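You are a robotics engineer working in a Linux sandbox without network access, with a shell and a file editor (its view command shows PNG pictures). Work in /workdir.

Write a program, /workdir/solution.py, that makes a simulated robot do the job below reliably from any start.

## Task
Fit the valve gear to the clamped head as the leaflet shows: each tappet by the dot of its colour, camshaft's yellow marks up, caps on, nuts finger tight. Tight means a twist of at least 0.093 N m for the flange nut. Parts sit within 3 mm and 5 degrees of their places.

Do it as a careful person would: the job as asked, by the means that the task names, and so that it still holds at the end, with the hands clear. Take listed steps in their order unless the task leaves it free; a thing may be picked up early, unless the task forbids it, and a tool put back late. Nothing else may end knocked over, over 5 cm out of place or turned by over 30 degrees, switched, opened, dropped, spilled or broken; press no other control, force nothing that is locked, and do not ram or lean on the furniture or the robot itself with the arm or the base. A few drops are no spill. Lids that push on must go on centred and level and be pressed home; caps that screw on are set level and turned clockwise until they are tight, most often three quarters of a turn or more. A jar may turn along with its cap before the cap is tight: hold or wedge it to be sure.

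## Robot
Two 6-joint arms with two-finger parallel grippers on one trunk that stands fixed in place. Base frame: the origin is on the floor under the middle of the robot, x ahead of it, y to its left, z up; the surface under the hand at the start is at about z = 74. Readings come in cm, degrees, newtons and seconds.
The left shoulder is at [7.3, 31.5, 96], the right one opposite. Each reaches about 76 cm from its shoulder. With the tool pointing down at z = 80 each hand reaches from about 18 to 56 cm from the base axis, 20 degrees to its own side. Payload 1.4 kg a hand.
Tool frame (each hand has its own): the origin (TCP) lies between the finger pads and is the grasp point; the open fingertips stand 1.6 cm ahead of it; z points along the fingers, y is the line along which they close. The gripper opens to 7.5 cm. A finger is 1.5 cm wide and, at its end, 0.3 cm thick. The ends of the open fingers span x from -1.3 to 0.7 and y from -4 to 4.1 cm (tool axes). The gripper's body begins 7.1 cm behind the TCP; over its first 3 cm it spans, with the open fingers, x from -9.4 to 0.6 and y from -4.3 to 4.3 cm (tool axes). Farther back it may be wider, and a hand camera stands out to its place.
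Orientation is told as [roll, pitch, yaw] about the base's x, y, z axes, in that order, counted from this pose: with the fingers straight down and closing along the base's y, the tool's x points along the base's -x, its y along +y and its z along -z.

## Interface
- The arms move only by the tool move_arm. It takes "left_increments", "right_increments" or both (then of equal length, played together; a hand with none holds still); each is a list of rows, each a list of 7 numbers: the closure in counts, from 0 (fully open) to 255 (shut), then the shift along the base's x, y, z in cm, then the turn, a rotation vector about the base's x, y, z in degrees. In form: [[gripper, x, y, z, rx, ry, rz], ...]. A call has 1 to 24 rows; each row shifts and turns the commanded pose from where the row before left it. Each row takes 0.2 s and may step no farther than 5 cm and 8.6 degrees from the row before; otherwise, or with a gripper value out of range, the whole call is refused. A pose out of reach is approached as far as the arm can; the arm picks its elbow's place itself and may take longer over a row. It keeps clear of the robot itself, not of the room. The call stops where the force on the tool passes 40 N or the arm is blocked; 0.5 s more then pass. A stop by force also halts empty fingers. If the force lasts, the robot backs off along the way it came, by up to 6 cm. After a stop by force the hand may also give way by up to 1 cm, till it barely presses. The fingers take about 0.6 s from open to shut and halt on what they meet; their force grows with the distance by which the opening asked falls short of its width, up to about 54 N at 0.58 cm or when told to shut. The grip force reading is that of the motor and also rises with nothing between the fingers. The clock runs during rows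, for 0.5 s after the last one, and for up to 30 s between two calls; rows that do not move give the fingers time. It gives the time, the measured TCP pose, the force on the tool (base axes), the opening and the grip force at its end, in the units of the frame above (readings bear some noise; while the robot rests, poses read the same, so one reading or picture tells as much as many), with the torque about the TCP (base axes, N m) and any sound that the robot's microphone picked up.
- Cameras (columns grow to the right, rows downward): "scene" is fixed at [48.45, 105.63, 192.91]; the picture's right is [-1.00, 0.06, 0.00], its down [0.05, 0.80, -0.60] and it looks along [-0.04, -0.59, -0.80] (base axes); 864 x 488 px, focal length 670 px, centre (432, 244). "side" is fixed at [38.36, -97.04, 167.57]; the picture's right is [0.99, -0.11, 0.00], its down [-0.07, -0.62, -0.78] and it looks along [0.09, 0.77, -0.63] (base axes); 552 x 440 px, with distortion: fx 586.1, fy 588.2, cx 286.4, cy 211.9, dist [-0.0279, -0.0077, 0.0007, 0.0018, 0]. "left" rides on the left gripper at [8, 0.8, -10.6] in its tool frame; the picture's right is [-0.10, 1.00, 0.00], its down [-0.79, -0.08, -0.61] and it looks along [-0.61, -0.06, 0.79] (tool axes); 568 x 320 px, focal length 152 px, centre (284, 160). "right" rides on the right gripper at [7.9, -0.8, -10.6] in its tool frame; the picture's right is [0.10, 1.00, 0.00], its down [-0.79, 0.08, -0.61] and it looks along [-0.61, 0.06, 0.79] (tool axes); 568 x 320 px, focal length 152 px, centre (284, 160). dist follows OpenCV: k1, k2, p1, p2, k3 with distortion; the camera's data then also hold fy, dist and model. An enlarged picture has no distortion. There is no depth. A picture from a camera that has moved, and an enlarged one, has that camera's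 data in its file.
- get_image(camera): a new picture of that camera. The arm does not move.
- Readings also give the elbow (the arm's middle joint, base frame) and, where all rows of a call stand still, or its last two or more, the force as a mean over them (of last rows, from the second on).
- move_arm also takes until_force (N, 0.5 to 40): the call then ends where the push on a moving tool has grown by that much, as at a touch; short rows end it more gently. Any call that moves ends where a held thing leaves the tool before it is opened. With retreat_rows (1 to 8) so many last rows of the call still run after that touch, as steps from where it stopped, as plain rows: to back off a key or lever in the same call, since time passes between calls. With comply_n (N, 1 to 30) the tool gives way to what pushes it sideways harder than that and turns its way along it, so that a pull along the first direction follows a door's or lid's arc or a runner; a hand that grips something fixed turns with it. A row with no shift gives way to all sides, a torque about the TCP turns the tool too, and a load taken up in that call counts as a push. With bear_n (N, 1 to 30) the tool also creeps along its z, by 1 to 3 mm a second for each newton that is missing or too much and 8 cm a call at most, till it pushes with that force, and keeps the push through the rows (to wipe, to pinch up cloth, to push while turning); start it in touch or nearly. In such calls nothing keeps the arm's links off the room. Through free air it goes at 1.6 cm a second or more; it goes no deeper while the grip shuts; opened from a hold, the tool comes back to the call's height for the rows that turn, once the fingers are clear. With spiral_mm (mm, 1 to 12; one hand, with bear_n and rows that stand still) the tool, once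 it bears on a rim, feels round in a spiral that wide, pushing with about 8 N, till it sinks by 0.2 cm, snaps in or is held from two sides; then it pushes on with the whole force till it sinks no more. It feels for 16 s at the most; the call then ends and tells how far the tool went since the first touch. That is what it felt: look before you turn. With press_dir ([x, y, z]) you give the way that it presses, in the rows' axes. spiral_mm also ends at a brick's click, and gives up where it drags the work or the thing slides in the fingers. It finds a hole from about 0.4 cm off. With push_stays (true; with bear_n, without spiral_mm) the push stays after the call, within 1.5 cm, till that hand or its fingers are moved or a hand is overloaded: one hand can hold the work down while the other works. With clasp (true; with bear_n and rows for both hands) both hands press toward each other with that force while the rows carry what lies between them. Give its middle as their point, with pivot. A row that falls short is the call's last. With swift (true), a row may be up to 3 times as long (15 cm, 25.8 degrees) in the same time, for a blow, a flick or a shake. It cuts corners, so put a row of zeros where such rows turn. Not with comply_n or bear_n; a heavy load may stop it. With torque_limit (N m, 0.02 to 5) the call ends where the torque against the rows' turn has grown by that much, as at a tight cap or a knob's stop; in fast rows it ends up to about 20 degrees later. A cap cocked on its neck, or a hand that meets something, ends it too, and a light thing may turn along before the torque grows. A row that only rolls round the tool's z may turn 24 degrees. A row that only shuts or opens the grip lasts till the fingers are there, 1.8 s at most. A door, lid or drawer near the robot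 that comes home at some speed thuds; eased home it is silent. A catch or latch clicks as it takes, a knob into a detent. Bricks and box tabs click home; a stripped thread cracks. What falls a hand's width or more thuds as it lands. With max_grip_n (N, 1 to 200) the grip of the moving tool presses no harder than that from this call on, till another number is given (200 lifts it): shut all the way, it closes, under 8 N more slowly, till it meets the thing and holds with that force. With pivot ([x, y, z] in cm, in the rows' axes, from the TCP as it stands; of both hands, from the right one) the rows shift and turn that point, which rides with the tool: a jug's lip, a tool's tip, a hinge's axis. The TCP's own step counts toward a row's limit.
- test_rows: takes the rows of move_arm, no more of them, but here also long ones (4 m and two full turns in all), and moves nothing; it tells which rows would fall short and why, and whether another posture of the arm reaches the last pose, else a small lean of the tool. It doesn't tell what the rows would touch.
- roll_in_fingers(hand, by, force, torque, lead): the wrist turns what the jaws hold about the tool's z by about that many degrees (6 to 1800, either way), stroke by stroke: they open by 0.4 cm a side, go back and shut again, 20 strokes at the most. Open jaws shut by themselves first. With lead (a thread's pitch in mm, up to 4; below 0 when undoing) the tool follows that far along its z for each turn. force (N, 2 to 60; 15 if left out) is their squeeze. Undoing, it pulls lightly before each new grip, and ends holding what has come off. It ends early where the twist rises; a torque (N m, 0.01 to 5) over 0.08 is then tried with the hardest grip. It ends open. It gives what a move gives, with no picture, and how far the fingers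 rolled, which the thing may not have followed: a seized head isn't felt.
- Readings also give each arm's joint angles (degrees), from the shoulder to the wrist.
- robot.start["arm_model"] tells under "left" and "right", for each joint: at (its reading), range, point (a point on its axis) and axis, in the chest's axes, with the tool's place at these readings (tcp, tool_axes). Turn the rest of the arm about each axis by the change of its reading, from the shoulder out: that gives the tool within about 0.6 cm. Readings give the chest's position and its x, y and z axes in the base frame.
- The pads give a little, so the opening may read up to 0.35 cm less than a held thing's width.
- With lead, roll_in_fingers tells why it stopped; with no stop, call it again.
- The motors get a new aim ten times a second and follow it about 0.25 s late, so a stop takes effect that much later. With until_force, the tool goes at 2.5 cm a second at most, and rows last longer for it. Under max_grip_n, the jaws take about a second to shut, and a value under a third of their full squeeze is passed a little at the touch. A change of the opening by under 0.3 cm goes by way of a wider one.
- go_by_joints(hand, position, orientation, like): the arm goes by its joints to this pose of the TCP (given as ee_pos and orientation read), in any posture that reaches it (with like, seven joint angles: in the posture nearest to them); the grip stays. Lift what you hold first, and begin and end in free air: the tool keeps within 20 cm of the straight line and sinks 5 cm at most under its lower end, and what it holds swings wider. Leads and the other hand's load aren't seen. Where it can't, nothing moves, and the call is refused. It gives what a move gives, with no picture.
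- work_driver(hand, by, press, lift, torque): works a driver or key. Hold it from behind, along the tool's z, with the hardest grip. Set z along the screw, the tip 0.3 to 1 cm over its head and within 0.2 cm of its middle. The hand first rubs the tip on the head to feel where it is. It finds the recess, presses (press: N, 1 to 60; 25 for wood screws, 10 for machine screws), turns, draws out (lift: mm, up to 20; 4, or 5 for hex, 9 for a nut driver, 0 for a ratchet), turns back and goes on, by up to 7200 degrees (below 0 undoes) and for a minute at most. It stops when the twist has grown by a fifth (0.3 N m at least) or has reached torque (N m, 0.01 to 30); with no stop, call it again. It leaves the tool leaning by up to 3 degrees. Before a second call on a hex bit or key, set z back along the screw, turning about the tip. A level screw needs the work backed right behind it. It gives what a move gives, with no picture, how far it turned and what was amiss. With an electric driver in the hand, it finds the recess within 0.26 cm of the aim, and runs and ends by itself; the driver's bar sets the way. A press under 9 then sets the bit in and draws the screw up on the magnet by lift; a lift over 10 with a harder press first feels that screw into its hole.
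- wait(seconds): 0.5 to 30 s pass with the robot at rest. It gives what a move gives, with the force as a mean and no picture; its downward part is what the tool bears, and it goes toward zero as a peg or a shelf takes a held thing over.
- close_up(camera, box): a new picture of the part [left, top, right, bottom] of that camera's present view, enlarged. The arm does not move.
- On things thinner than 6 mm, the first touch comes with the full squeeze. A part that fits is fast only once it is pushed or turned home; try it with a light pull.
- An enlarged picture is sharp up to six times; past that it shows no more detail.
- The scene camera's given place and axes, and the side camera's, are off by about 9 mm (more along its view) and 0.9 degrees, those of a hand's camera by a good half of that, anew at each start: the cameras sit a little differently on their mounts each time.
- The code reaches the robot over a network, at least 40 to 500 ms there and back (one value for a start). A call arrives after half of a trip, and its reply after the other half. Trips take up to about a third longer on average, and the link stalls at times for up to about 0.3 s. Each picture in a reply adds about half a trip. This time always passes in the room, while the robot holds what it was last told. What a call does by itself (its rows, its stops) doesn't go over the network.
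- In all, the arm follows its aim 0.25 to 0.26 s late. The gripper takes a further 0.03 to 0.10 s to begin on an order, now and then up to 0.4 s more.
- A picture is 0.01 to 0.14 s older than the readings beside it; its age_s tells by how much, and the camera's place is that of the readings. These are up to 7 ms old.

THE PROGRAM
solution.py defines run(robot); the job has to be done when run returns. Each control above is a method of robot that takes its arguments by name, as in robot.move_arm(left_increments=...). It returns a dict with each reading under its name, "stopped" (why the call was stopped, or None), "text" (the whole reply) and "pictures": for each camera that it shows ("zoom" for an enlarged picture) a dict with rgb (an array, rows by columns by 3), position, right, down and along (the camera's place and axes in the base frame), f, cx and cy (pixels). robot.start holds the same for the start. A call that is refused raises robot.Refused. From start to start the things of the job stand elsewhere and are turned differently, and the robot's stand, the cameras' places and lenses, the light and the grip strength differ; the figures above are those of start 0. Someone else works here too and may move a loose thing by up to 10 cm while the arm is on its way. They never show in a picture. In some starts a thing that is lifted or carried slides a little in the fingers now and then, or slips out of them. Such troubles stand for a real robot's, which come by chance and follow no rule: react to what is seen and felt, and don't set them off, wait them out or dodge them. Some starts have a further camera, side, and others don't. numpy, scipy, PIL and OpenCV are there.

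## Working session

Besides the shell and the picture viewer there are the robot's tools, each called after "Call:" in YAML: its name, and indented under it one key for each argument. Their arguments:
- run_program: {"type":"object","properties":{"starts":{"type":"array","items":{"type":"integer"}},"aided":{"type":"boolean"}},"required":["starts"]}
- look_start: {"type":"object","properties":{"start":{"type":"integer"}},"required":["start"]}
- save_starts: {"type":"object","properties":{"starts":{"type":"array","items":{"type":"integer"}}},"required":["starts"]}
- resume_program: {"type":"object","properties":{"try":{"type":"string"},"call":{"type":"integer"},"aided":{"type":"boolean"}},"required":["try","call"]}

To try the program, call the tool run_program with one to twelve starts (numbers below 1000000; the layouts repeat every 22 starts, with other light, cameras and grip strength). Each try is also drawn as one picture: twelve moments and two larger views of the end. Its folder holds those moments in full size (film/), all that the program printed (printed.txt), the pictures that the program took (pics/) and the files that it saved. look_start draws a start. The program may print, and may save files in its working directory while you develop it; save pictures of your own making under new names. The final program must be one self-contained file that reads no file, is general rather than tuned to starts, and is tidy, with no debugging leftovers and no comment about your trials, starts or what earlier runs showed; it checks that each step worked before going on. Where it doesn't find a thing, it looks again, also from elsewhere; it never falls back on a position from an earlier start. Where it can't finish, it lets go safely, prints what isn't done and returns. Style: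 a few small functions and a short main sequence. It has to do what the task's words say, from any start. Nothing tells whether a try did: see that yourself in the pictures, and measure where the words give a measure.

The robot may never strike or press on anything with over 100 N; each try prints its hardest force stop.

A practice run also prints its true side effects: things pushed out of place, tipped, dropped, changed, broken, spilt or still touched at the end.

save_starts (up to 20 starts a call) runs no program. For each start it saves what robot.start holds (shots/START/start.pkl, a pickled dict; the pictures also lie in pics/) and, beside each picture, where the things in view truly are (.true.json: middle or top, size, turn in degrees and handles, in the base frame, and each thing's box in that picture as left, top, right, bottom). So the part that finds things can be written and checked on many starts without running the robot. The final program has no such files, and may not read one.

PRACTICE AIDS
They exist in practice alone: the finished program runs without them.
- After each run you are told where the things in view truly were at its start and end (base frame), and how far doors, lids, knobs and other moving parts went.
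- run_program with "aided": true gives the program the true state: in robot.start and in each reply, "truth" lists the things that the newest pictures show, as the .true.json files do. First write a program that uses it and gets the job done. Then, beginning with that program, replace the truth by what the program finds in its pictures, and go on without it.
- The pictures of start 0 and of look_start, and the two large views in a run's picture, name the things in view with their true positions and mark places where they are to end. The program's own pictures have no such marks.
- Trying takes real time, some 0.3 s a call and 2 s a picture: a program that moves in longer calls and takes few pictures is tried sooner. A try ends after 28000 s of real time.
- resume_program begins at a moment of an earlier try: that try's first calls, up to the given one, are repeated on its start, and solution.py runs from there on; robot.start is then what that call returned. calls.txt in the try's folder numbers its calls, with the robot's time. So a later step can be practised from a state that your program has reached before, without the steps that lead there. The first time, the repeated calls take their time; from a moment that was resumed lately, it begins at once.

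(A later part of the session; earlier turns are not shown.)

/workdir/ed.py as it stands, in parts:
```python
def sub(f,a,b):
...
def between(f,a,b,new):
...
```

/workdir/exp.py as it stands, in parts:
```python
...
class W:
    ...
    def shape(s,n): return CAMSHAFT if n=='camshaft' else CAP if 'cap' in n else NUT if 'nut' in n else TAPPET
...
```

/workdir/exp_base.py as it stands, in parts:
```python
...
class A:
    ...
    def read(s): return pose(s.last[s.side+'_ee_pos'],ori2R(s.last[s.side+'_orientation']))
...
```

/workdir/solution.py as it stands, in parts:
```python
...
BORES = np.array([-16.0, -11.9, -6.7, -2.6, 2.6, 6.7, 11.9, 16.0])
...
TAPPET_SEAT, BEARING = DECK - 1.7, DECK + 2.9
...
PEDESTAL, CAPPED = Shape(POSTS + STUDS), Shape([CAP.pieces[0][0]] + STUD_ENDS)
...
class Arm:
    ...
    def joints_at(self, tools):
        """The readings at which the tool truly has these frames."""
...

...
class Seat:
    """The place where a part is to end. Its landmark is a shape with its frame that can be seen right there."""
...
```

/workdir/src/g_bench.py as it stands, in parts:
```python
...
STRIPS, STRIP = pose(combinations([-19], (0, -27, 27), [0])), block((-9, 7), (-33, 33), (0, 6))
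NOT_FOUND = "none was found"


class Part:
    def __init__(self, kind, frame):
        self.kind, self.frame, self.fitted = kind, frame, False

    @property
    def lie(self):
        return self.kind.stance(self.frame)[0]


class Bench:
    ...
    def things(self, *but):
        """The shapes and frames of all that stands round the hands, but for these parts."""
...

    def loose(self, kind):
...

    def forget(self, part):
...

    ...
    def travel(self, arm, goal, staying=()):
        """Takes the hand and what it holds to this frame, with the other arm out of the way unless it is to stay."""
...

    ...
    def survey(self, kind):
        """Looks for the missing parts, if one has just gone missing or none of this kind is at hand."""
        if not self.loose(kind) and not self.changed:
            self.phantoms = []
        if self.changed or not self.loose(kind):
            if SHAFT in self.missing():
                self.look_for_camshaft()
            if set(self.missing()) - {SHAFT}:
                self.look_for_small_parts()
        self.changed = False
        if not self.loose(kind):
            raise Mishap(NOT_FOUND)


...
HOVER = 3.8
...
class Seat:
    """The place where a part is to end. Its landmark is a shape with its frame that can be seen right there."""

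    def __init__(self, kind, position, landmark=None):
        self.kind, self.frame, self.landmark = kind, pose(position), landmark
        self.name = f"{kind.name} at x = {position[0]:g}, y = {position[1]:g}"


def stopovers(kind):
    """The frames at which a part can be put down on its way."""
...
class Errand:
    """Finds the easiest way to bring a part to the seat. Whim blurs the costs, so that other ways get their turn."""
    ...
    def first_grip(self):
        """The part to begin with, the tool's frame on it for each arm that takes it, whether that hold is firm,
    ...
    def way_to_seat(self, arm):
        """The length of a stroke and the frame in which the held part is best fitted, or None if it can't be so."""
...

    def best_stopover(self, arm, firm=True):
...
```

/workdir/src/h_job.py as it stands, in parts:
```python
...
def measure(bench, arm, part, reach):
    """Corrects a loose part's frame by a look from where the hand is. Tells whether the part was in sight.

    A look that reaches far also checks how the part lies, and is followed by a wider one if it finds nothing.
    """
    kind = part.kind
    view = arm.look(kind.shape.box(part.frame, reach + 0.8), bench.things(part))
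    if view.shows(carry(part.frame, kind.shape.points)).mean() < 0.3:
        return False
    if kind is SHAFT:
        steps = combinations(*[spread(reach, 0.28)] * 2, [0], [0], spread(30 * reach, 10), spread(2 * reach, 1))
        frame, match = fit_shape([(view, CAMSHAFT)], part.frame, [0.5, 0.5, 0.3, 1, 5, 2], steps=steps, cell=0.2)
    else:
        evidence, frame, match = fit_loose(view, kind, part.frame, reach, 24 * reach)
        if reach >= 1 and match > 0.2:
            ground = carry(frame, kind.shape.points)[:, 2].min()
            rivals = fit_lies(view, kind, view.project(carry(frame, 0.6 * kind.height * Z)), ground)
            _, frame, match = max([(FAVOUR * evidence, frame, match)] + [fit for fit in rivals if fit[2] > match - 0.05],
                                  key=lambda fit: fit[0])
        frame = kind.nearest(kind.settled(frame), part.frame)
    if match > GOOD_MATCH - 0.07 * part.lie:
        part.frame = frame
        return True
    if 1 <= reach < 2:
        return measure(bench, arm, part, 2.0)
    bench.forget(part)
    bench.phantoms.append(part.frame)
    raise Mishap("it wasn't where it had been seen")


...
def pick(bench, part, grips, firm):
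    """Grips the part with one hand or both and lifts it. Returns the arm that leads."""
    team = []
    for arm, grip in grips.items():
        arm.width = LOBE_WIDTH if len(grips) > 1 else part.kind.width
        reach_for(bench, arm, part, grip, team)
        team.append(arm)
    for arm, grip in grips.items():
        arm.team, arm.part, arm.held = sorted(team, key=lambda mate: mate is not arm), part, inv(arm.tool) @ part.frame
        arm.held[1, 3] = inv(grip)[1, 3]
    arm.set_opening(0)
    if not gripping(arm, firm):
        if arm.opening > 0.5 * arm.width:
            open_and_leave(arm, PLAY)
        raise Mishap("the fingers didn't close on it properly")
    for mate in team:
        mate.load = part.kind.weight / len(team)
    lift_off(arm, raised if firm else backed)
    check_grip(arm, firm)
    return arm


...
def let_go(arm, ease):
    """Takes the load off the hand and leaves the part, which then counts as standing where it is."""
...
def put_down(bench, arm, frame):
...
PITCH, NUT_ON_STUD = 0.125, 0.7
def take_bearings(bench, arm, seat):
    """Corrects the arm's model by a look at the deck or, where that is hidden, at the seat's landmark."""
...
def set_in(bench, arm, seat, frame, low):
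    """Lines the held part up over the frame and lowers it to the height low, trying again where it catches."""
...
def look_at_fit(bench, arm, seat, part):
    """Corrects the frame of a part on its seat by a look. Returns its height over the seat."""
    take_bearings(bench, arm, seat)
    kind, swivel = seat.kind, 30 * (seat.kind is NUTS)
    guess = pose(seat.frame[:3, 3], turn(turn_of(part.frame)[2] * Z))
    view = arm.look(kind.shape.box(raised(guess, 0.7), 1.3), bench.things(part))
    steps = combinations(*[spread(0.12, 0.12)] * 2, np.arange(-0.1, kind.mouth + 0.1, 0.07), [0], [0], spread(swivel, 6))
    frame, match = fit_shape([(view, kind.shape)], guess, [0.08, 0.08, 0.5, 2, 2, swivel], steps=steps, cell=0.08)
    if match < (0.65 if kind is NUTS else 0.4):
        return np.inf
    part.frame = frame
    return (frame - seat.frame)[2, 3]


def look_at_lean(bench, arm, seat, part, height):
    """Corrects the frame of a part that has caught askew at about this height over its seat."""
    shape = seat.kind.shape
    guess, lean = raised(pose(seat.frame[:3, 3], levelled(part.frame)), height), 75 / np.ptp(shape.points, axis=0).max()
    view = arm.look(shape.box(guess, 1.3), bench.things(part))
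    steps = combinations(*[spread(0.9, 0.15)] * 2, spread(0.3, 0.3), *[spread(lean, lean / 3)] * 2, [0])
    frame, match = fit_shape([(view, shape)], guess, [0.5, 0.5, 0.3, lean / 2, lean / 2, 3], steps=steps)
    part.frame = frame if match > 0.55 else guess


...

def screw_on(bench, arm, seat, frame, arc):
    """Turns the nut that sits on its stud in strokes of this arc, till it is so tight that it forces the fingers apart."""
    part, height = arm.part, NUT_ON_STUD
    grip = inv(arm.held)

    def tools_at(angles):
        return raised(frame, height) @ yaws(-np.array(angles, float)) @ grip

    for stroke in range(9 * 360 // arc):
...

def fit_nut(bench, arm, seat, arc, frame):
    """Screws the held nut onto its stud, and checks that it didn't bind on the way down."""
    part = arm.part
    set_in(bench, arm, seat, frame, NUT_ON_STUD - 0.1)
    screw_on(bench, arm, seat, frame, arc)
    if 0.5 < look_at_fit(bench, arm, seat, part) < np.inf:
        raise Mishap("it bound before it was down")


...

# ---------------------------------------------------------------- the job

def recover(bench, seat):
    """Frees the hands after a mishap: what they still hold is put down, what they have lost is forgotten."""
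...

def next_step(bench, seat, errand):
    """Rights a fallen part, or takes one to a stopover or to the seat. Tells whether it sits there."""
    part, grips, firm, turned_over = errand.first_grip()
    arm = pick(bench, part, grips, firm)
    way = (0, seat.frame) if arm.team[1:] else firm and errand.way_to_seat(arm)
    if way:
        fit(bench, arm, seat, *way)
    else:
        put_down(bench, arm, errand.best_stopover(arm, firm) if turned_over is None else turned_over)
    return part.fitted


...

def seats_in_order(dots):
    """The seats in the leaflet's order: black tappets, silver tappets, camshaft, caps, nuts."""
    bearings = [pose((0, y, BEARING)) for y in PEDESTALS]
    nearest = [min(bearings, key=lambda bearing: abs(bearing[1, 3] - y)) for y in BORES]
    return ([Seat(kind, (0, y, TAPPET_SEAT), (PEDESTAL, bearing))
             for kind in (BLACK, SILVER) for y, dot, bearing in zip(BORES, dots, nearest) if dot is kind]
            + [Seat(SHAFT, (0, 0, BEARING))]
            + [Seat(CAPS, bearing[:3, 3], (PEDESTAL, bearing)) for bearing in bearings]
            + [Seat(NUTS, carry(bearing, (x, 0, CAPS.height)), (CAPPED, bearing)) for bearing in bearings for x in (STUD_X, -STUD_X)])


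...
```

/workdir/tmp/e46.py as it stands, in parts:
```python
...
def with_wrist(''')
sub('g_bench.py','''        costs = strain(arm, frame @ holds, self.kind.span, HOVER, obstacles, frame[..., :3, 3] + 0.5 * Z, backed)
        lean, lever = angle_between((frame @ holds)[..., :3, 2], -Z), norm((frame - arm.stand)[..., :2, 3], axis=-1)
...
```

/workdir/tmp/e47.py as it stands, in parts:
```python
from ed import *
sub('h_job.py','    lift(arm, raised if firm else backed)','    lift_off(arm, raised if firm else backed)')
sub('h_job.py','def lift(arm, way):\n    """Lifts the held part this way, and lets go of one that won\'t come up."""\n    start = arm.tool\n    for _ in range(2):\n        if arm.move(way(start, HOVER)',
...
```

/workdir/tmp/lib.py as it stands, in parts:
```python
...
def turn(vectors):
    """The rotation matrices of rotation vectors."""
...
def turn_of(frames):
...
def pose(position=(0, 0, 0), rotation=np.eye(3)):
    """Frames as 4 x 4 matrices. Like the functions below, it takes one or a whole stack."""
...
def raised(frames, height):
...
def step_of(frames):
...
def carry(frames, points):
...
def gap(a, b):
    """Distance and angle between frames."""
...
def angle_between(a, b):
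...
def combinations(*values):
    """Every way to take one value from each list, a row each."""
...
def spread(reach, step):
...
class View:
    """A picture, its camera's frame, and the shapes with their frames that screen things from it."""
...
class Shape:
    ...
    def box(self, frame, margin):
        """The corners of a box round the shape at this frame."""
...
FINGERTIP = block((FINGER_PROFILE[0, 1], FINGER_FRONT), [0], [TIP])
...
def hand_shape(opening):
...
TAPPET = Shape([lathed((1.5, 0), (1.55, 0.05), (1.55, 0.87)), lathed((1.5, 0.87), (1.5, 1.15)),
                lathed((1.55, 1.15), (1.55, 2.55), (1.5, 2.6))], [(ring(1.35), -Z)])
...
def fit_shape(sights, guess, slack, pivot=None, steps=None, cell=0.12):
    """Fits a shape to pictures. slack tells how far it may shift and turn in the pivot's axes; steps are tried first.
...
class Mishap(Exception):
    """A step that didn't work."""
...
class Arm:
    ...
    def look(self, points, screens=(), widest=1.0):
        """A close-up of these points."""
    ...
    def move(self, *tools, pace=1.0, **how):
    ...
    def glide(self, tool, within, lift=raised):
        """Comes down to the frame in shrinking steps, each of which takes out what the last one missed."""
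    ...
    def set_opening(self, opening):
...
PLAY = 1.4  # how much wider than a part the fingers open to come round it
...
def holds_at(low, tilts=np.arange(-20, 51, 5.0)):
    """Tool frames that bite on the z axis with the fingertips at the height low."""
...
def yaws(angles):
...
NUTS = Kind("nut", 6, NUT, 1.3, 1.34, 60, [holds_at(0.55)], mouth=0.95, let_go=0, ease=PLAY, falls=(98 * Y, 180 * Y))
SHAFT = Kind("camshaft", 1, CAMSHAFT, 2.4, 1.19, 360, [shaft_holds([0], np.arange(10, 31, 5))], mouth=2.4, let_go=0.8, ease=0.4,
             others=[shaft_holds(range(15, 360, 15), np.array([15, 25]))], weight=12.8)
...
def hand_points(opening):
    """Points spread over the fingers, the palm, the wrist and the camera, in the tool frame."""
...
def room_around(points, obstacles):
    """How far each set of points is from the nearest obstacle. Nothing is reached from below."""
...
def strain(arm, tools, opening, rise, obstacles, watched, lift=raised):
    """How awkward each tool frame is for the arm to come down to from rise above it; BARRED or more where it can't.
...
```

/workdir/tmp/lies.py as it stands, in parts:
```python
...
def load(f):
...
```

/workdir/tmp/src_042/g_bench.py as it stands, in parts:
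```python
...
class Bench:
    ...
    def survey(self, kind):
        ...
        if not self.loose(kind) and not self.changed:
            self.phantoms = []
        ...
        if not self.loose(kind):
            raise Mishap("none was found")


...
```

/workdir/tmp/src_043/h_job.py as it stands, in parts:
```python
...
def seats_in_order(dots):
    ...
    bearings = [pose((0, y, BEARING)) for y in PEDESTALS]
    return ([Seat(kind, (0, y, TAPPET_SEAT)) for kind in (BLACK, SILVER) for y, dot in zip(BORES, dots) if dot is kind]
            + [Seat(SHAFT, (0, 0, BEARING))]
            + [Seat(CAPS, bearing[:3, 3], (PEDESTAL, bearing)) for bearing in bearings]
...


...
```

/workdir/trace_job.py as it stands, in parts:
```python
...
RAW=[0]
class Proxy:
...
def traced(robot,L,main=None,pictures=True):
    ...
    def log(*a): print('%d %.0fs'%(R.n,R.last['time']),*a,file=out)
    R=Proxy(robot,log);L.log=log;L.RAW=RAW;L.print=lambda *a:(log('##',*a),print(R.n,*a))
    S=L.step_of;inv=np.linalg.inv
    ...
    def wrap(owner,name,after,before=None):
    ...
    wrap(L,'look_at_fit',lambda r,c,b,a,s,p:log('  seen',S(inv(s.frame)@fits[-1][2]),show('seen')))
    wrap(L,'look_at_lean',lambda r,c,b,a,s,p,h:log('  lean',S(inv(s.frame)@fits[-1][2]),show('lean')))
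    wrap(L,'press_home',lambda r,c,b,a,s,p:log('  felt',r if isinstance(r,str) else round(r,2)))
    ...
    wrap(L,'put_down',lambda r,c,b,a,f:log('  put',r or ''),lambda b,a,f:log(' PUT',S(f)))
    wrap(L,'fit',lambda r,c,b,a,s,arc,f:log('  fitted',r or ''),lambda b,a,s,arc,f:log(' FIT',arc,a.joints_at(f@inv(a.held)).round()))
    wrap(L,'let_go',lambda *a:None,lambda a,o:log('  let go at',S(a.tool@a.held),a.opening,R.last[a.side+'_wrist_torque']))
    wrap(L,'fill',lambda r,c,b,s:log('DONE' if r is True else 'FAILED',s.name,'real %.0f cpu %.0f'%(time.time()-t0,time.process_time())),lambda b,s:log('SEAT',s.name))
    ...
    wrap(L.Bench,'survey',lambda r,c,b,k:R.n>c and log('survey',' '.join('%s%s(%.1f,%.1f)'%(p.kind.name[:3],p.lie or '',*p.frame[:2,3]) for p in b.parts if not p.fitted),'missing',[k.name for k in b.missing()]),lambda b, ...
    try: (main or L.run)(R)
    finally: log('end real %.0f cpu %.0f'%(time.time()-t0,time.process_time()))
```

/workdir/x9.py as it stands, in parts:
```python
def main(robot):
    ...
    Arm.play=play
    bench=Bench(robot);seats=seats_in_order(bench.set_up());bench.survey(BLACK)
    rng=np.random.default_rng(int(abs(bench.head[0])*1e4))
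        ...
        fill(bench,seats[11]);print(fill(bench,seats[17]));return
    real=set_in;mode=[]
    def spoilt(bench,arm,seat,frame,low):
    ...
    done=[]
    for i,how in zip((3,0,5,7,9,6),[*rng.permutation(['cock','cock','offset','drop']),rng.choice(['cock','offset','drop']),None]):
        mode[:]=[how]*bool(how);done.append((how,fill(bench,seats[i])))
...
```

```bash
cd /workdir && cp -r src tmp/src_044 && cat > tmp/e1.py <<'E'
from ed import *
H='h_job.py';G='g_bench.py'
sub(G,'''class Part:
    def __init__(self, kind, frame):
        self.kind, self.frame, self.fitted = kind, frame, False
''','''class Part:
    """A part with its frame. One that is caught leans in the mouth of its bore."""

    def __init__(self, kind, frame):
        self.kind, self.frame, self.fitted, self.caught = kind, frame, False, False
''')
sub(G,'''    """The place where a part is to end. Its landmark is a shape with its frame that can be seen right there."""

    def __init__(self, kind, position, landmark=None):
        self.kind, self.frame, self.landmark = kind, pose(position), landmark
''','''    """The place where a part is to end. Its landmark is a shape with its frame that can be seen right there.

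    Its visitor is the arm that may have left a part on it.
    """

    def __init__(self, kind, position, landmark=None):
        self.kind, self.frame, self.landmark, self.visitor = kind, pose(position), landmark, None
''')
sub(G,'''NOT_FOUND = "none was found"
''','')
sub(G,'raise Mishap(NOT_FOUND)','raise Mishap("none was found")')
sub(H,'''    kind = part.kind
    view = arm.look(kind.shape.box(part.frame, reach + 0.8)''','''    if part.caught:
        return True
    kind = part.kind
    view = arm.look(kind.shape.box(part.frame, reach + 0.8)''')
sub(H,'''    A look that reaches far also checks how the part lies, and is followed by a wider one if it finds nothing.
''','''    A look that reaches far also checks how the part lies, and is followed by a wider one if it finds nothing.
    A caught part keeps the frame in which it has just been seen to lean.
''')
sub(H,'(0.65 if kind is NUTS else 0.4)','(0.65 if kind is NUTS else 0.5)')
between(H,'def look_at_lean','def screw_on','''def look_at_lean(bench, arm, seat, part):
    """Tells whether a tappet leans in the mouth of its bore, and if so corrects its frame."""
    guess = raised(seat.frame, 1.1)
    view = arm.look(TAPPET.box(guess, 1.6), bench.things(part))
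    steps = combinations(*[spread(0.45, 0.15)] * 2, spread(0.6, 0.3), *[spread(36, 9)] * 2, [0])
    frame, match = fit_shape([(view, TAPPET)], guess, [0.3, 0.3, 0.5, 20, 20, 1], steps=steps)
    leans = match > 0.37 and angle_between(frame[:3, 2], Z) > 12 and (frame - seat.frame)[2, 3] > 0.4
    if leans:
        part.frame = frame
    return leans


def press_home(bench, arm, seat, part):
    """Presses on the middle of a part with the shut fingers. Returns the height over its seat that they felt."""
    pokes = holds_at(seat.kind.height)
    pokes[:, 0, 3] -= [np.average(tip[:, 0], weights=np.exp(-tip[:, 2] / 0.1)) for tip in carry(pokes, FINGERTIP)]
    tools = ((seat.frame @ yaws(np.arange(0, 360, 10)))[:, None] @ pokes).reshape(-1, 4, 4)
    costs = strain(arm, tools, 0, HOVER, bench.things(part), carry(seat.frame, HOVER * Z)) + gap(arm.tool, tools)[1] / 45
    tool = tools[costs.argmin()]
    arm.set_opening(0)
    bench.travel(arm, raised(tool, HOVER))
    take_bearings(bench, arm, seat)
    arm.glide(raised(tool, (part.frame - seat.frame)[2, 3] + 0.4), 0.2)
    arm.move(tool, pace=0.3, push=0 * Z)
    arm.move(tool, push=-6 * Z, rest=4)
    height = (arm.tool - tool)[2, 3]
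    arm.move(arm.tool, push=0 * Z)
    arm.move(raised(tool, HOVER))
    return height


''')
between(H,'def fit_nut','# ---------------------------------------------------------------- the job','''def note_fitted(seat, part):
    part.frame, part.fitted = pose(seat.frame[:3, 3], turn(turn_of(part.frame)[2] * Z)), True


def fit_nut(bench, arm, seat, arc, frame):
    """Screws the held nut onto its stud, and checks that it didn't bind on the way down."""
    part = arm.part
    set_in(bench, arm, seat, frame, NUT_ON_STUD - 0.1)
    screw_on(bench, arm, seat, frame, arc)
    if 0.5 < look_at_fit(bench, arm, seat, part) < np.inf:
        raise Mishap("it bound before it was down")
    note_fitted(seat, part)


def leave_on_seat(bench, arm, seat, frame):
    """Sets the held part in as deep as the fingers have room, and lets go."""
    kind, part, seat.visitor = seat.kind, arm.part, arm

    def room(heights, ease):
        return room_around(carry(raised(frame, heights) @ inv(arm.held), hand_points(arm.width + ease)), bench.things(part))

    lows = np.linspace(0, kind.let_go, 8)
    low = lows[np.minimum(room(lows, kind.ease), 0.2).argmax()]
    set_in(bench, arm, seat, frame, low)
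    let_go(arm, PLAY if room(low, PLAY) > 0.2 and kind is not SHAFT else kind.ease)


def seat_firmly(bench, arm, seat):
    """Presses home what may have been left on the seat. Tells whether a part sits there then, by feel and by sight."""
    kind = seat.kind
    known = [part for part in bench.loose(kind) if gap(part.frame, seat.frame)[0] < 3.5]
    part = known[0] if known else Part(kind, raised(seat.frame, kind.mouth))
    for _ in range(2):
        felt = press_home(bench, arm, seat, part)
        seen = look_at_fit(bench, arm, seat, part)
        part.caught = kind.shape is TAPPET and felt > -1.2 and max(abs(felt), seen) > 0.25 and look_at_lean(bench, arm, seat, part)
        if felt < -0.5 and not part.caught:
            seat.visitor = None
            if known:
                bench.forget(part)
                raise Mishap("it wasn't on its seat")
            return False
        if part not in bench.parts:
            bench.parts.append(part)
            known = [part]
        if felt < (0.5 if seen < 0.25 else 0.25) and not part.caught:
            note_fitted(seat, part)
            return True
    print(f"{seat.name}: it didn't sit down")
    return False


''')
between(H,'def next_step','def seats_in_order','''def next_step(bench, seat, whim):
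    """Seats a part, rights a fallen one, or takes one to a stopover or to the seat. Tells whether the seat is done."""
    if seat.visitor and seat_firmly(bench, seat.visitor, seat):
        return True
    bench.survey(seat.kind)
    errand = Errand(bench, seat, whim)
    part, grips, firm, turned_over = errand.first_grip()
    arm = pick(bench, part, grips, firm)
    seat.visitor, part.caught = None, False
    way = (0, seat.frame) if arm.team[1:] else firm and errand.way_to_seat(arm)
    if not way:
        put_down(bench, arm, errand.best_stopover(arm, firm) if turned_over is None else turned_over)
    elif seat.kind is NUTS:
        fit_nut(bench, arm, seat, *way)
    else:
        leave_on_seat(bench, arm, seat, way[1])
    return part.fitted


def fill(bench, seat):
    """Brings a part to the seat, step by step, unless the same mishap keeps coming back. Tells whether it sits there."""
    mishaps, shaken = [], False
    for _ in range(20):
        try:
            if shaken:
                recover(bench, seat)
            shaken = False
            if next_step(bench, seat, min(len(mishaps), 4)):
                return True
        except (Mishap, bench.robot.Refused) as mishap:
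            print(f"{seat.name}: {mishap}")
            mishaps, shaken = [*mishaps, str(mishap)], True
            if mishaps.count(str(mishap)) > 4:
                break
    with suppress(Mishap, bench.robot.Refused):
        recover(bench, seat)
    return False


''')
E
PYTHONPATH=. python3 tmp/e1.py && grep -n "def look_at_lean\|def screw_on\|def seats_in_order\|the job$\|def recover\|def fit_nut\|def next_step" src/h_job.py && python3 -c "import dev;dev.load()" && cat > tmp/leantest.py <<'E'
import sys,glob,pickle,time;sys.path.insert(0,'tmp');import numpy as np,lib as L
np.set_printoptions(precision=2,suppress=True,linewidth=200)
want={150:[192,236,288,5892],144:[127,175,428,469,2704],153:[126,304,347],0:[170,337,495],3:[140,3265,5952,6221],10:[125,348,373,485,714],7:[155,3014,3042,5173]}
for s,cs in want.items():
  for c in cs:
    fs=sorted(glob.glob(f'runs/044_start{s}/keep/{c:04d}_seen.pkl')+glob.glob(f'runs/044_start{s}/keep/{c:04d}_lean.pkl'))
    if not fs: print(s,c,'-');continue
    d=pickle.load(open(fs[0],'rb'))
    fr=d['frame'];v=L.View(dict(rgb=d['rgb'],f=d['f'] if np.isscalar(d['f']) else d['f'][0],cx=d['centre'][0],cy=d['centre'][1],position=fr[:3,3],right=fr[:3,0],down=fr[:3,1],along=fr[:3,2]));v.frame=fr;v.centre=d['centre']
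    v.screens=[(getattr(L,n) if n!='hand' else L.hand_shape(0.0),f) for n,f in d['screens']]
    seat=L.pose((0,d['guess'][1,3],L.TAPPET_SEAT));guess=L.raised(seat,1.1);t=time.time()
    steps=L.combinations(*[L.spread(0.45,0.15)]*2,L.spread(0.6,0.3),*[L.spread(36,9)]*2,[0])
    F,m=L.fit_shape([(v,L.TAPPET)],guess,[0.3,0.3,0.5,20,20,1],steps=steps)
    print(s,c,fs[0][-8:-4],L.step_of(L.inv(seat)@F),'tilt %.0f m %.2f'%(L.angle_between(F[:3,2],L.Z),m),'%.1fs'%(time.time()-t))
E
timeout 200 python3 tmp/leantest.py; for s in 150 144 153 0 3 10 7; do grep -h "bearings landmark" runs/044_start$s/log.txt | head -5; done | cut -c1-100
```

```text
225:def look_at_lean(bench, arm, seat, part):
256:def screw_on(bench, arm, seat, frame, arc):
291:def fit_nut(bench, arm, seat, arc, frame):
339:# ---------------------------------------------------------------- the job
341:def recover(bench, seat):
361:def next_step(bench, seat, whim):
400:def seats_in_order(dots):
150 192 seen [  0.03  -0.04   1.49  15.5  -23.7   -0.08] tilt 28 m 0.61 0.4s
150 236 lean [ -0.15   0.01   0.95   2.54 -17.83  -0.09] tilt 18 m 0.50 0.2s
150 288 lean [ -0.05   0.03   1.05   2.8  -20.6   -0.08] tilt 21 m 0.48 0.2s
150 5892 seen [  0.02  -0.01   1.02 -15.27  -4.82   0.24] tilt 16 m 0.49 0.2s
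144 127 lean [ -0.07   0.03   1.03 -11.64 -15.89  -0.03] tilt 20 m 0.44 0.2s
144 175 lean [ -0.13   0.02   1.21 -13.13 -15.86  -0.08] tilt 21 m 0.44 0.2s
144 428 lean [ -0.06   0.11   1.62 -26.49 -14.42  -0.09] tilt 30 m 0.42 0.2s
144 469 lean [ -0.33   0.01   1.59 -25.66  -5.48  -0.29] tilt 26 m 0.45 0.2s
144 2704 lean [  0.09  -0.05   1.92  20.51 -34.2   -1.01] tilt 40 m 0.50 0.2s
153 126 seen [  0.17   0.2    1.08   2.42 -25.25   0.35] tilt 25 m 0.45 0.3s
153 304 seen [-0.06 -0.12  0.92  0.35 -5.32 -0.03] tilt 5 m 0.35 0.1s
153 347 -
0 170 seen [  0.09  -0.11   1.36 -18.68 -20.53  -0.07] tilt 28 m 0.56 0.2s
0 337 seen [-0.15  0.01  1.52 28.9  -3.73 -0.27] tilt 29 m 0.25 0.2s
0 495 seen [ -0.17   0.08   1.33   3.02 -18.43   0.  ] tilt 19 m 0.15 0.1s
3 140 seen [  0.27  -0.03   1.22  -6.89 -28.94   0.14] tilt 30 m 0.66 0.2s
3 3265 seen [  0.31   0.27   1.2   25.37 -25.05   0.28] tilt 36 m 0.61 0.2s
3 5952 seen [ -0.11   0.06   0.97 -12.45  -4.85   0.03] tilt 13 m 0.63 0.2s
3 6221 seen [  0.19   0.12   1.98 -32.85  -2.98  -0.04] tilt 33 m 0.42 0.1s
10 125 seen [ 0.1   0.1   2.04 -8.42 -7.13  0.01] tilt 11 m 0.24 0.2s
10 348 seen [  0.     0.16   1.4   13.86 -24.92   0.4 ] tilt 29 m 0.49 0.3s
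10 373 seen [ -0.14  -0.05   0.83   9.99 -21.9    0.06] tilt 24 m 0.40 0.3s
10 485 seen [  0.19  -0.02   1.06  -0.44 -20.54  -0.02] tilt 21 m 0.68 0.3s
10 714 seen [ -0.28   0.14   1.23  -1.58 -27.87   0.57] tilt 28 m 0.40 0.1s
7 155 seen [ -0.15  -0.07   0.69  -9.51 -13.54  -0.32] tilt 17 m 0.45 0.2s
7 3014 seen [ -0.23  -0.02   1.53 -25.14 -11.59  -0.11] tilt 28 m 0.45 0.2s
7 3042 seen [ -0.2   -0.04   1.6  -27.52 -12.77  -0.09] tilt 30 m 0.45 0.2s
7 5173 seen [ -0.23   0.37   1.41   2.24 -29.6    0.27] tilt 30 m 0.44 0.1s
3639 6862s   bearings landmark 0.51 [-0.14  0.06 -0.  ]
3678 6922s   bearings landmark 0.48 [ 0.07 -0.07  0.3 ]
3704 6977s   bearings landmark 0.50 [-0.37 -0.02 -0.24]
3744 7053s   bearings landmark 0.50 [-0.12 -0.05 -0.03]
3794 7156s   bearings landmark 0.50 [-0.16 -0.07 -0.01]
590 910s   bearings landmark 0.58 [ 0.02  0.09 -0.21]
654 1004s   bearings landmark 0.28 [ 0.03  0.07 -0.01]
2394 4179s   bearings landmark 0.61 [-0.01 -0.04 -0.23]
2450 4317s   bearings landmark 0.45 [ 0.05 -0.01 -0.03]
2483 4386s   bearings landmark 0.46 [ 0.07  0.01 -0.01]
230 402s   bearings landmark 0.47 [ 0.09  0.02 -0.05]
285 500s   bearings landmark 0.41 [-0.02  0.    0.04]
328 585s   bearings landmark 0.44 [-0.05  0.01 -0.  ]
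345 613s   bearings landmark 0.43 [-0.09  0.    0.03]
351 619s   bearings landmark 0.45 [-0.05  0.02 -0.06]
189 253s   bearings landmark 0.49 [-0.07 -0.12 -0.11]
312 427s   bearings landmark 0.51 [-0.01 -0.12  0.  ]
358 496s   bearings landmark 0.55 [-0.04  0.08 -0.05]
367 509s   bearings landmark 0.54 [ 0.02 -0.16 -0.01]
380 528s   bearings landmark 0.53 [-0.04  0.18 -0.07]
3419 6078s   bearings landmark 0.45 [ 0.05  0.13 -0.02]
3638 6449s   bearings landmark 0.40 [0.05 0.14 0.04]
4141 7389s   bearings landmark 0.47 [ 0.09 -0.08  0.03]
4148 7396s   bearings landmark 0.45 [0.06 0.12 0.05]
4179 7440s   bearings landmark 0.45 [0.04 0.15 0.03]
810 1242s   bearings landmark 0.52 [ 0.35 -0.08  0.28]
1367 2196s   bearings landmark 0.54 [-0.01 -0.24  0.23]
3441 5804s   bearings landmark 0.47 [-0.38 -0.26 -0.17]
4674 7897s   bearings landmark 0.49 [-0.16 -0.3  -0.2 ]
4969 8416s   bearings landmark 0.53 [-0.06  0.1  -0.07]
```

```bash
cd /workdir && cat > tmp/e2.py <<'E'
from ed import *
H='h_job.py'
between(H,'def seat_firmly','# ---------------------------------------------------------------- the job','''def seat_firmly(bench, arm, seat):
    """Presses home what may have been left on the seat. Tells whether a part sits there then, by feel and by sight."""
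    kind, level = seat.kind, 0
    known = [part for part in bench.loose(kind) if gap(part.frame, seat.frame)[0] < 3.5]
    part = known[0] if known else Part(kind, raised(seat.frame, kind.mouth))
    for _ in range(2):
        felt = press_home(bench, arm, seat, part)
        seen = look_at_fit(bench, arm, seat, part)
        level += abs(felt) < 0.25
        sure = level == 2 or abs(felt) < 0.5 and seen < 0.25
        part.caught = not sure and kind.shape is TAPPET and felt > -1.2 and look_at_lean(bench, arm, seat, part)
        if felt < -0.5 and not part.caught:
            seat.visitor = None
            if part in bench.parts:
                bench.forget(part)
                raise Mishap("it wasn't on its seat")
            return False
        if part not in bench.parts:
            bench.parts.append(part)
        if sure or abs(felt) < 0.25 and not part.caught:
            note_fitted(seat, part)
            return True
    print(f"{seat.name}: it didn't sit down")
    return False


''')
sub(H,'''    nearest = [min(bearings, key=lambda bearing: abs(bearing[1, 3] - y)) for y in BORES]
    return ([Seat(kind, (0, y, TAPPET_SEAT), (PEDESTAL, bearing))
             for kind in (BLACK, SILVER) for y, dot, bearing in zip(BORES, dots, nearest) if dot is kind]
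''','''    return ([Seat(kind, (0, y, TAPPET_SEAT)) for kind in (BLACK, SILVER) for y, dot in zip(BORES, dots) if dot is kind]
''')
E
PYTHONPATH=. python3 tmp/e2.py && python3 - <<'E'
s=open('/workdir/trace_job.py').read()
s=s.replace("lambda r,c,b,a,s,p,h:log('  lean',S(","lambda r,c,b,a,s,p:log('  lean',r,S(")
s=s.replace("""    wrap(L,'fit',lambda r,c,b,a,s,arc,f:log('  fitted',r or ''),lambda b,a,s,arc,f:log(' FIT',arc,a.joints_at(f@inv(a.held)).round()))
""","""    wrap(L,'fit_nut',lambda r,c,b,a,s,arc,f:log('  fitted',r or ''),lambda b,a,s,arc,f:log(' FIT',arc,a.joints_at(f@inv(a.held)).round()))
    wrap(L,'leave_on_seat',lambda r,c,b,a,s,f:log('  left',r or ''),lambda b,a,s,f:log(' FIT',a.joints_at(f@inv(a.held)).round()))
    wrap(L,'seat_firmly',lambda r,c,b,a,s:log('  sits',r))
""")
s=s.replace("            s.n+=1\n","            s.n+=1\n            if s.n>LIMIT[0]: raise Enough()\n").replace("RAW=[0]\n","RAW=[0];LIMIT=[1e9]\nclass Enough(Exception): pass\n").replace("L.RAW=RAW;","L.RAW=RAW;L.LIMIT=LIMIT;").replace("    try: (main or L.run)(R)\n","    try: (main or L.run)(R)\n    except Enough: print('cut at the limit')\n")
open('/workdir/trace_job.py','w').write(s)
x=open('/workdir/x9.py').read()
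a=x.index('    play0=');b=x.index('    bench=Bench')
x=x[:a]+'    LIMIT[0]=430\n'+x[b:]
a=x.index('    odd=');b=x.index('    real=set_in')
x=x[:a]+x[b:]
x=x.replace("zip((3,0,5,7,9,6),[*rng.permutation(['cock','cock','offset','drop']),rng.choice(['cock','offset','drop']),None])","zip(rng.permutation([3,0,5,7,6,1]),[str(h) for h in rng.permutation(['cock','cock','offset','drop','cock'])])")
open('/workdir/x10.py','w').write(x)
E
python3 mk.py x10.py && cat x10.py | head -8 && python3 -m pyflakes solution.py 2>/dev/null | head; sed -n '/^def recover/,/^def next_step/p' src/h_job.py
```

```text
def main(robot):
    LIMIT[0]=430
    bench=Bench(robot);seats=seats_in_order(bench.set_up());bench.survey(BLACK)
    rng=np.random.default_rng(int(abs(bench.head[0])*1e4))
    real=set_in;mode=[]
    def spoilt(bench,arm,seat,frame,low):
        if not mode: return real(bench,arm,seat,frame,low)
        how=mode.pop();kind=seat.kind;w=rng.uniform(0,6.28);way=np.array([np.cos(w),np.sin(w),0])
def recover(bench, seat):
    """Frees the hands after a mishap: what they still hold is put down, what they have lost is forgotten."""
    for arm in bench.arms:
        if arm.part and any(mate.opening < 0.5 * mate.width for mate in arm.team):
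            arm.part.frame = arm.tool @ arm.held
            bench.forget(arm.part)
            for mate in arm.team:
                mate.team = [mate]
                if mate.opening > 0.5 * mate.width:
                    set_down_here(mate)
                mate.part, mate.load = None, 0
    for arm in bench.arms:
        if arm.tool[2, 3] < 18 and not arm.part:
            arm.move(backed(arm.tool, HOVER))
        elif arm.tool[2, 3] < 18:
            lift_off(arm, raised)
        if arm.part:
            put_down(bench, arm, pose(REST_MIDDLE + ON_REST * Z) if arm.team[1:] else Errand(bench, seat, 2).best_stopover(arm))


def next_step(bench, seat, whim):
```

```bash
cd /workdir && cat > tmp/e3.py <<'E'
from ed import *
H='h_job.py'
sub(H,'''        team.append(arm)
    for arm, grip in grips.items():
''','''        team.append(arm)
    part.caught = False
    for arm, grip in grips.items():
''')
sub(H,"    seat.visitor, part.caught = None, False\n","    seat.visitor = None\n")
E
PYTHONPATH=. python3 tmp/e3.py && python3 mk.py x10.py && python3 -c "import ast;ast.parse(open('solution.py').read())"
```

```text
(no output)
```

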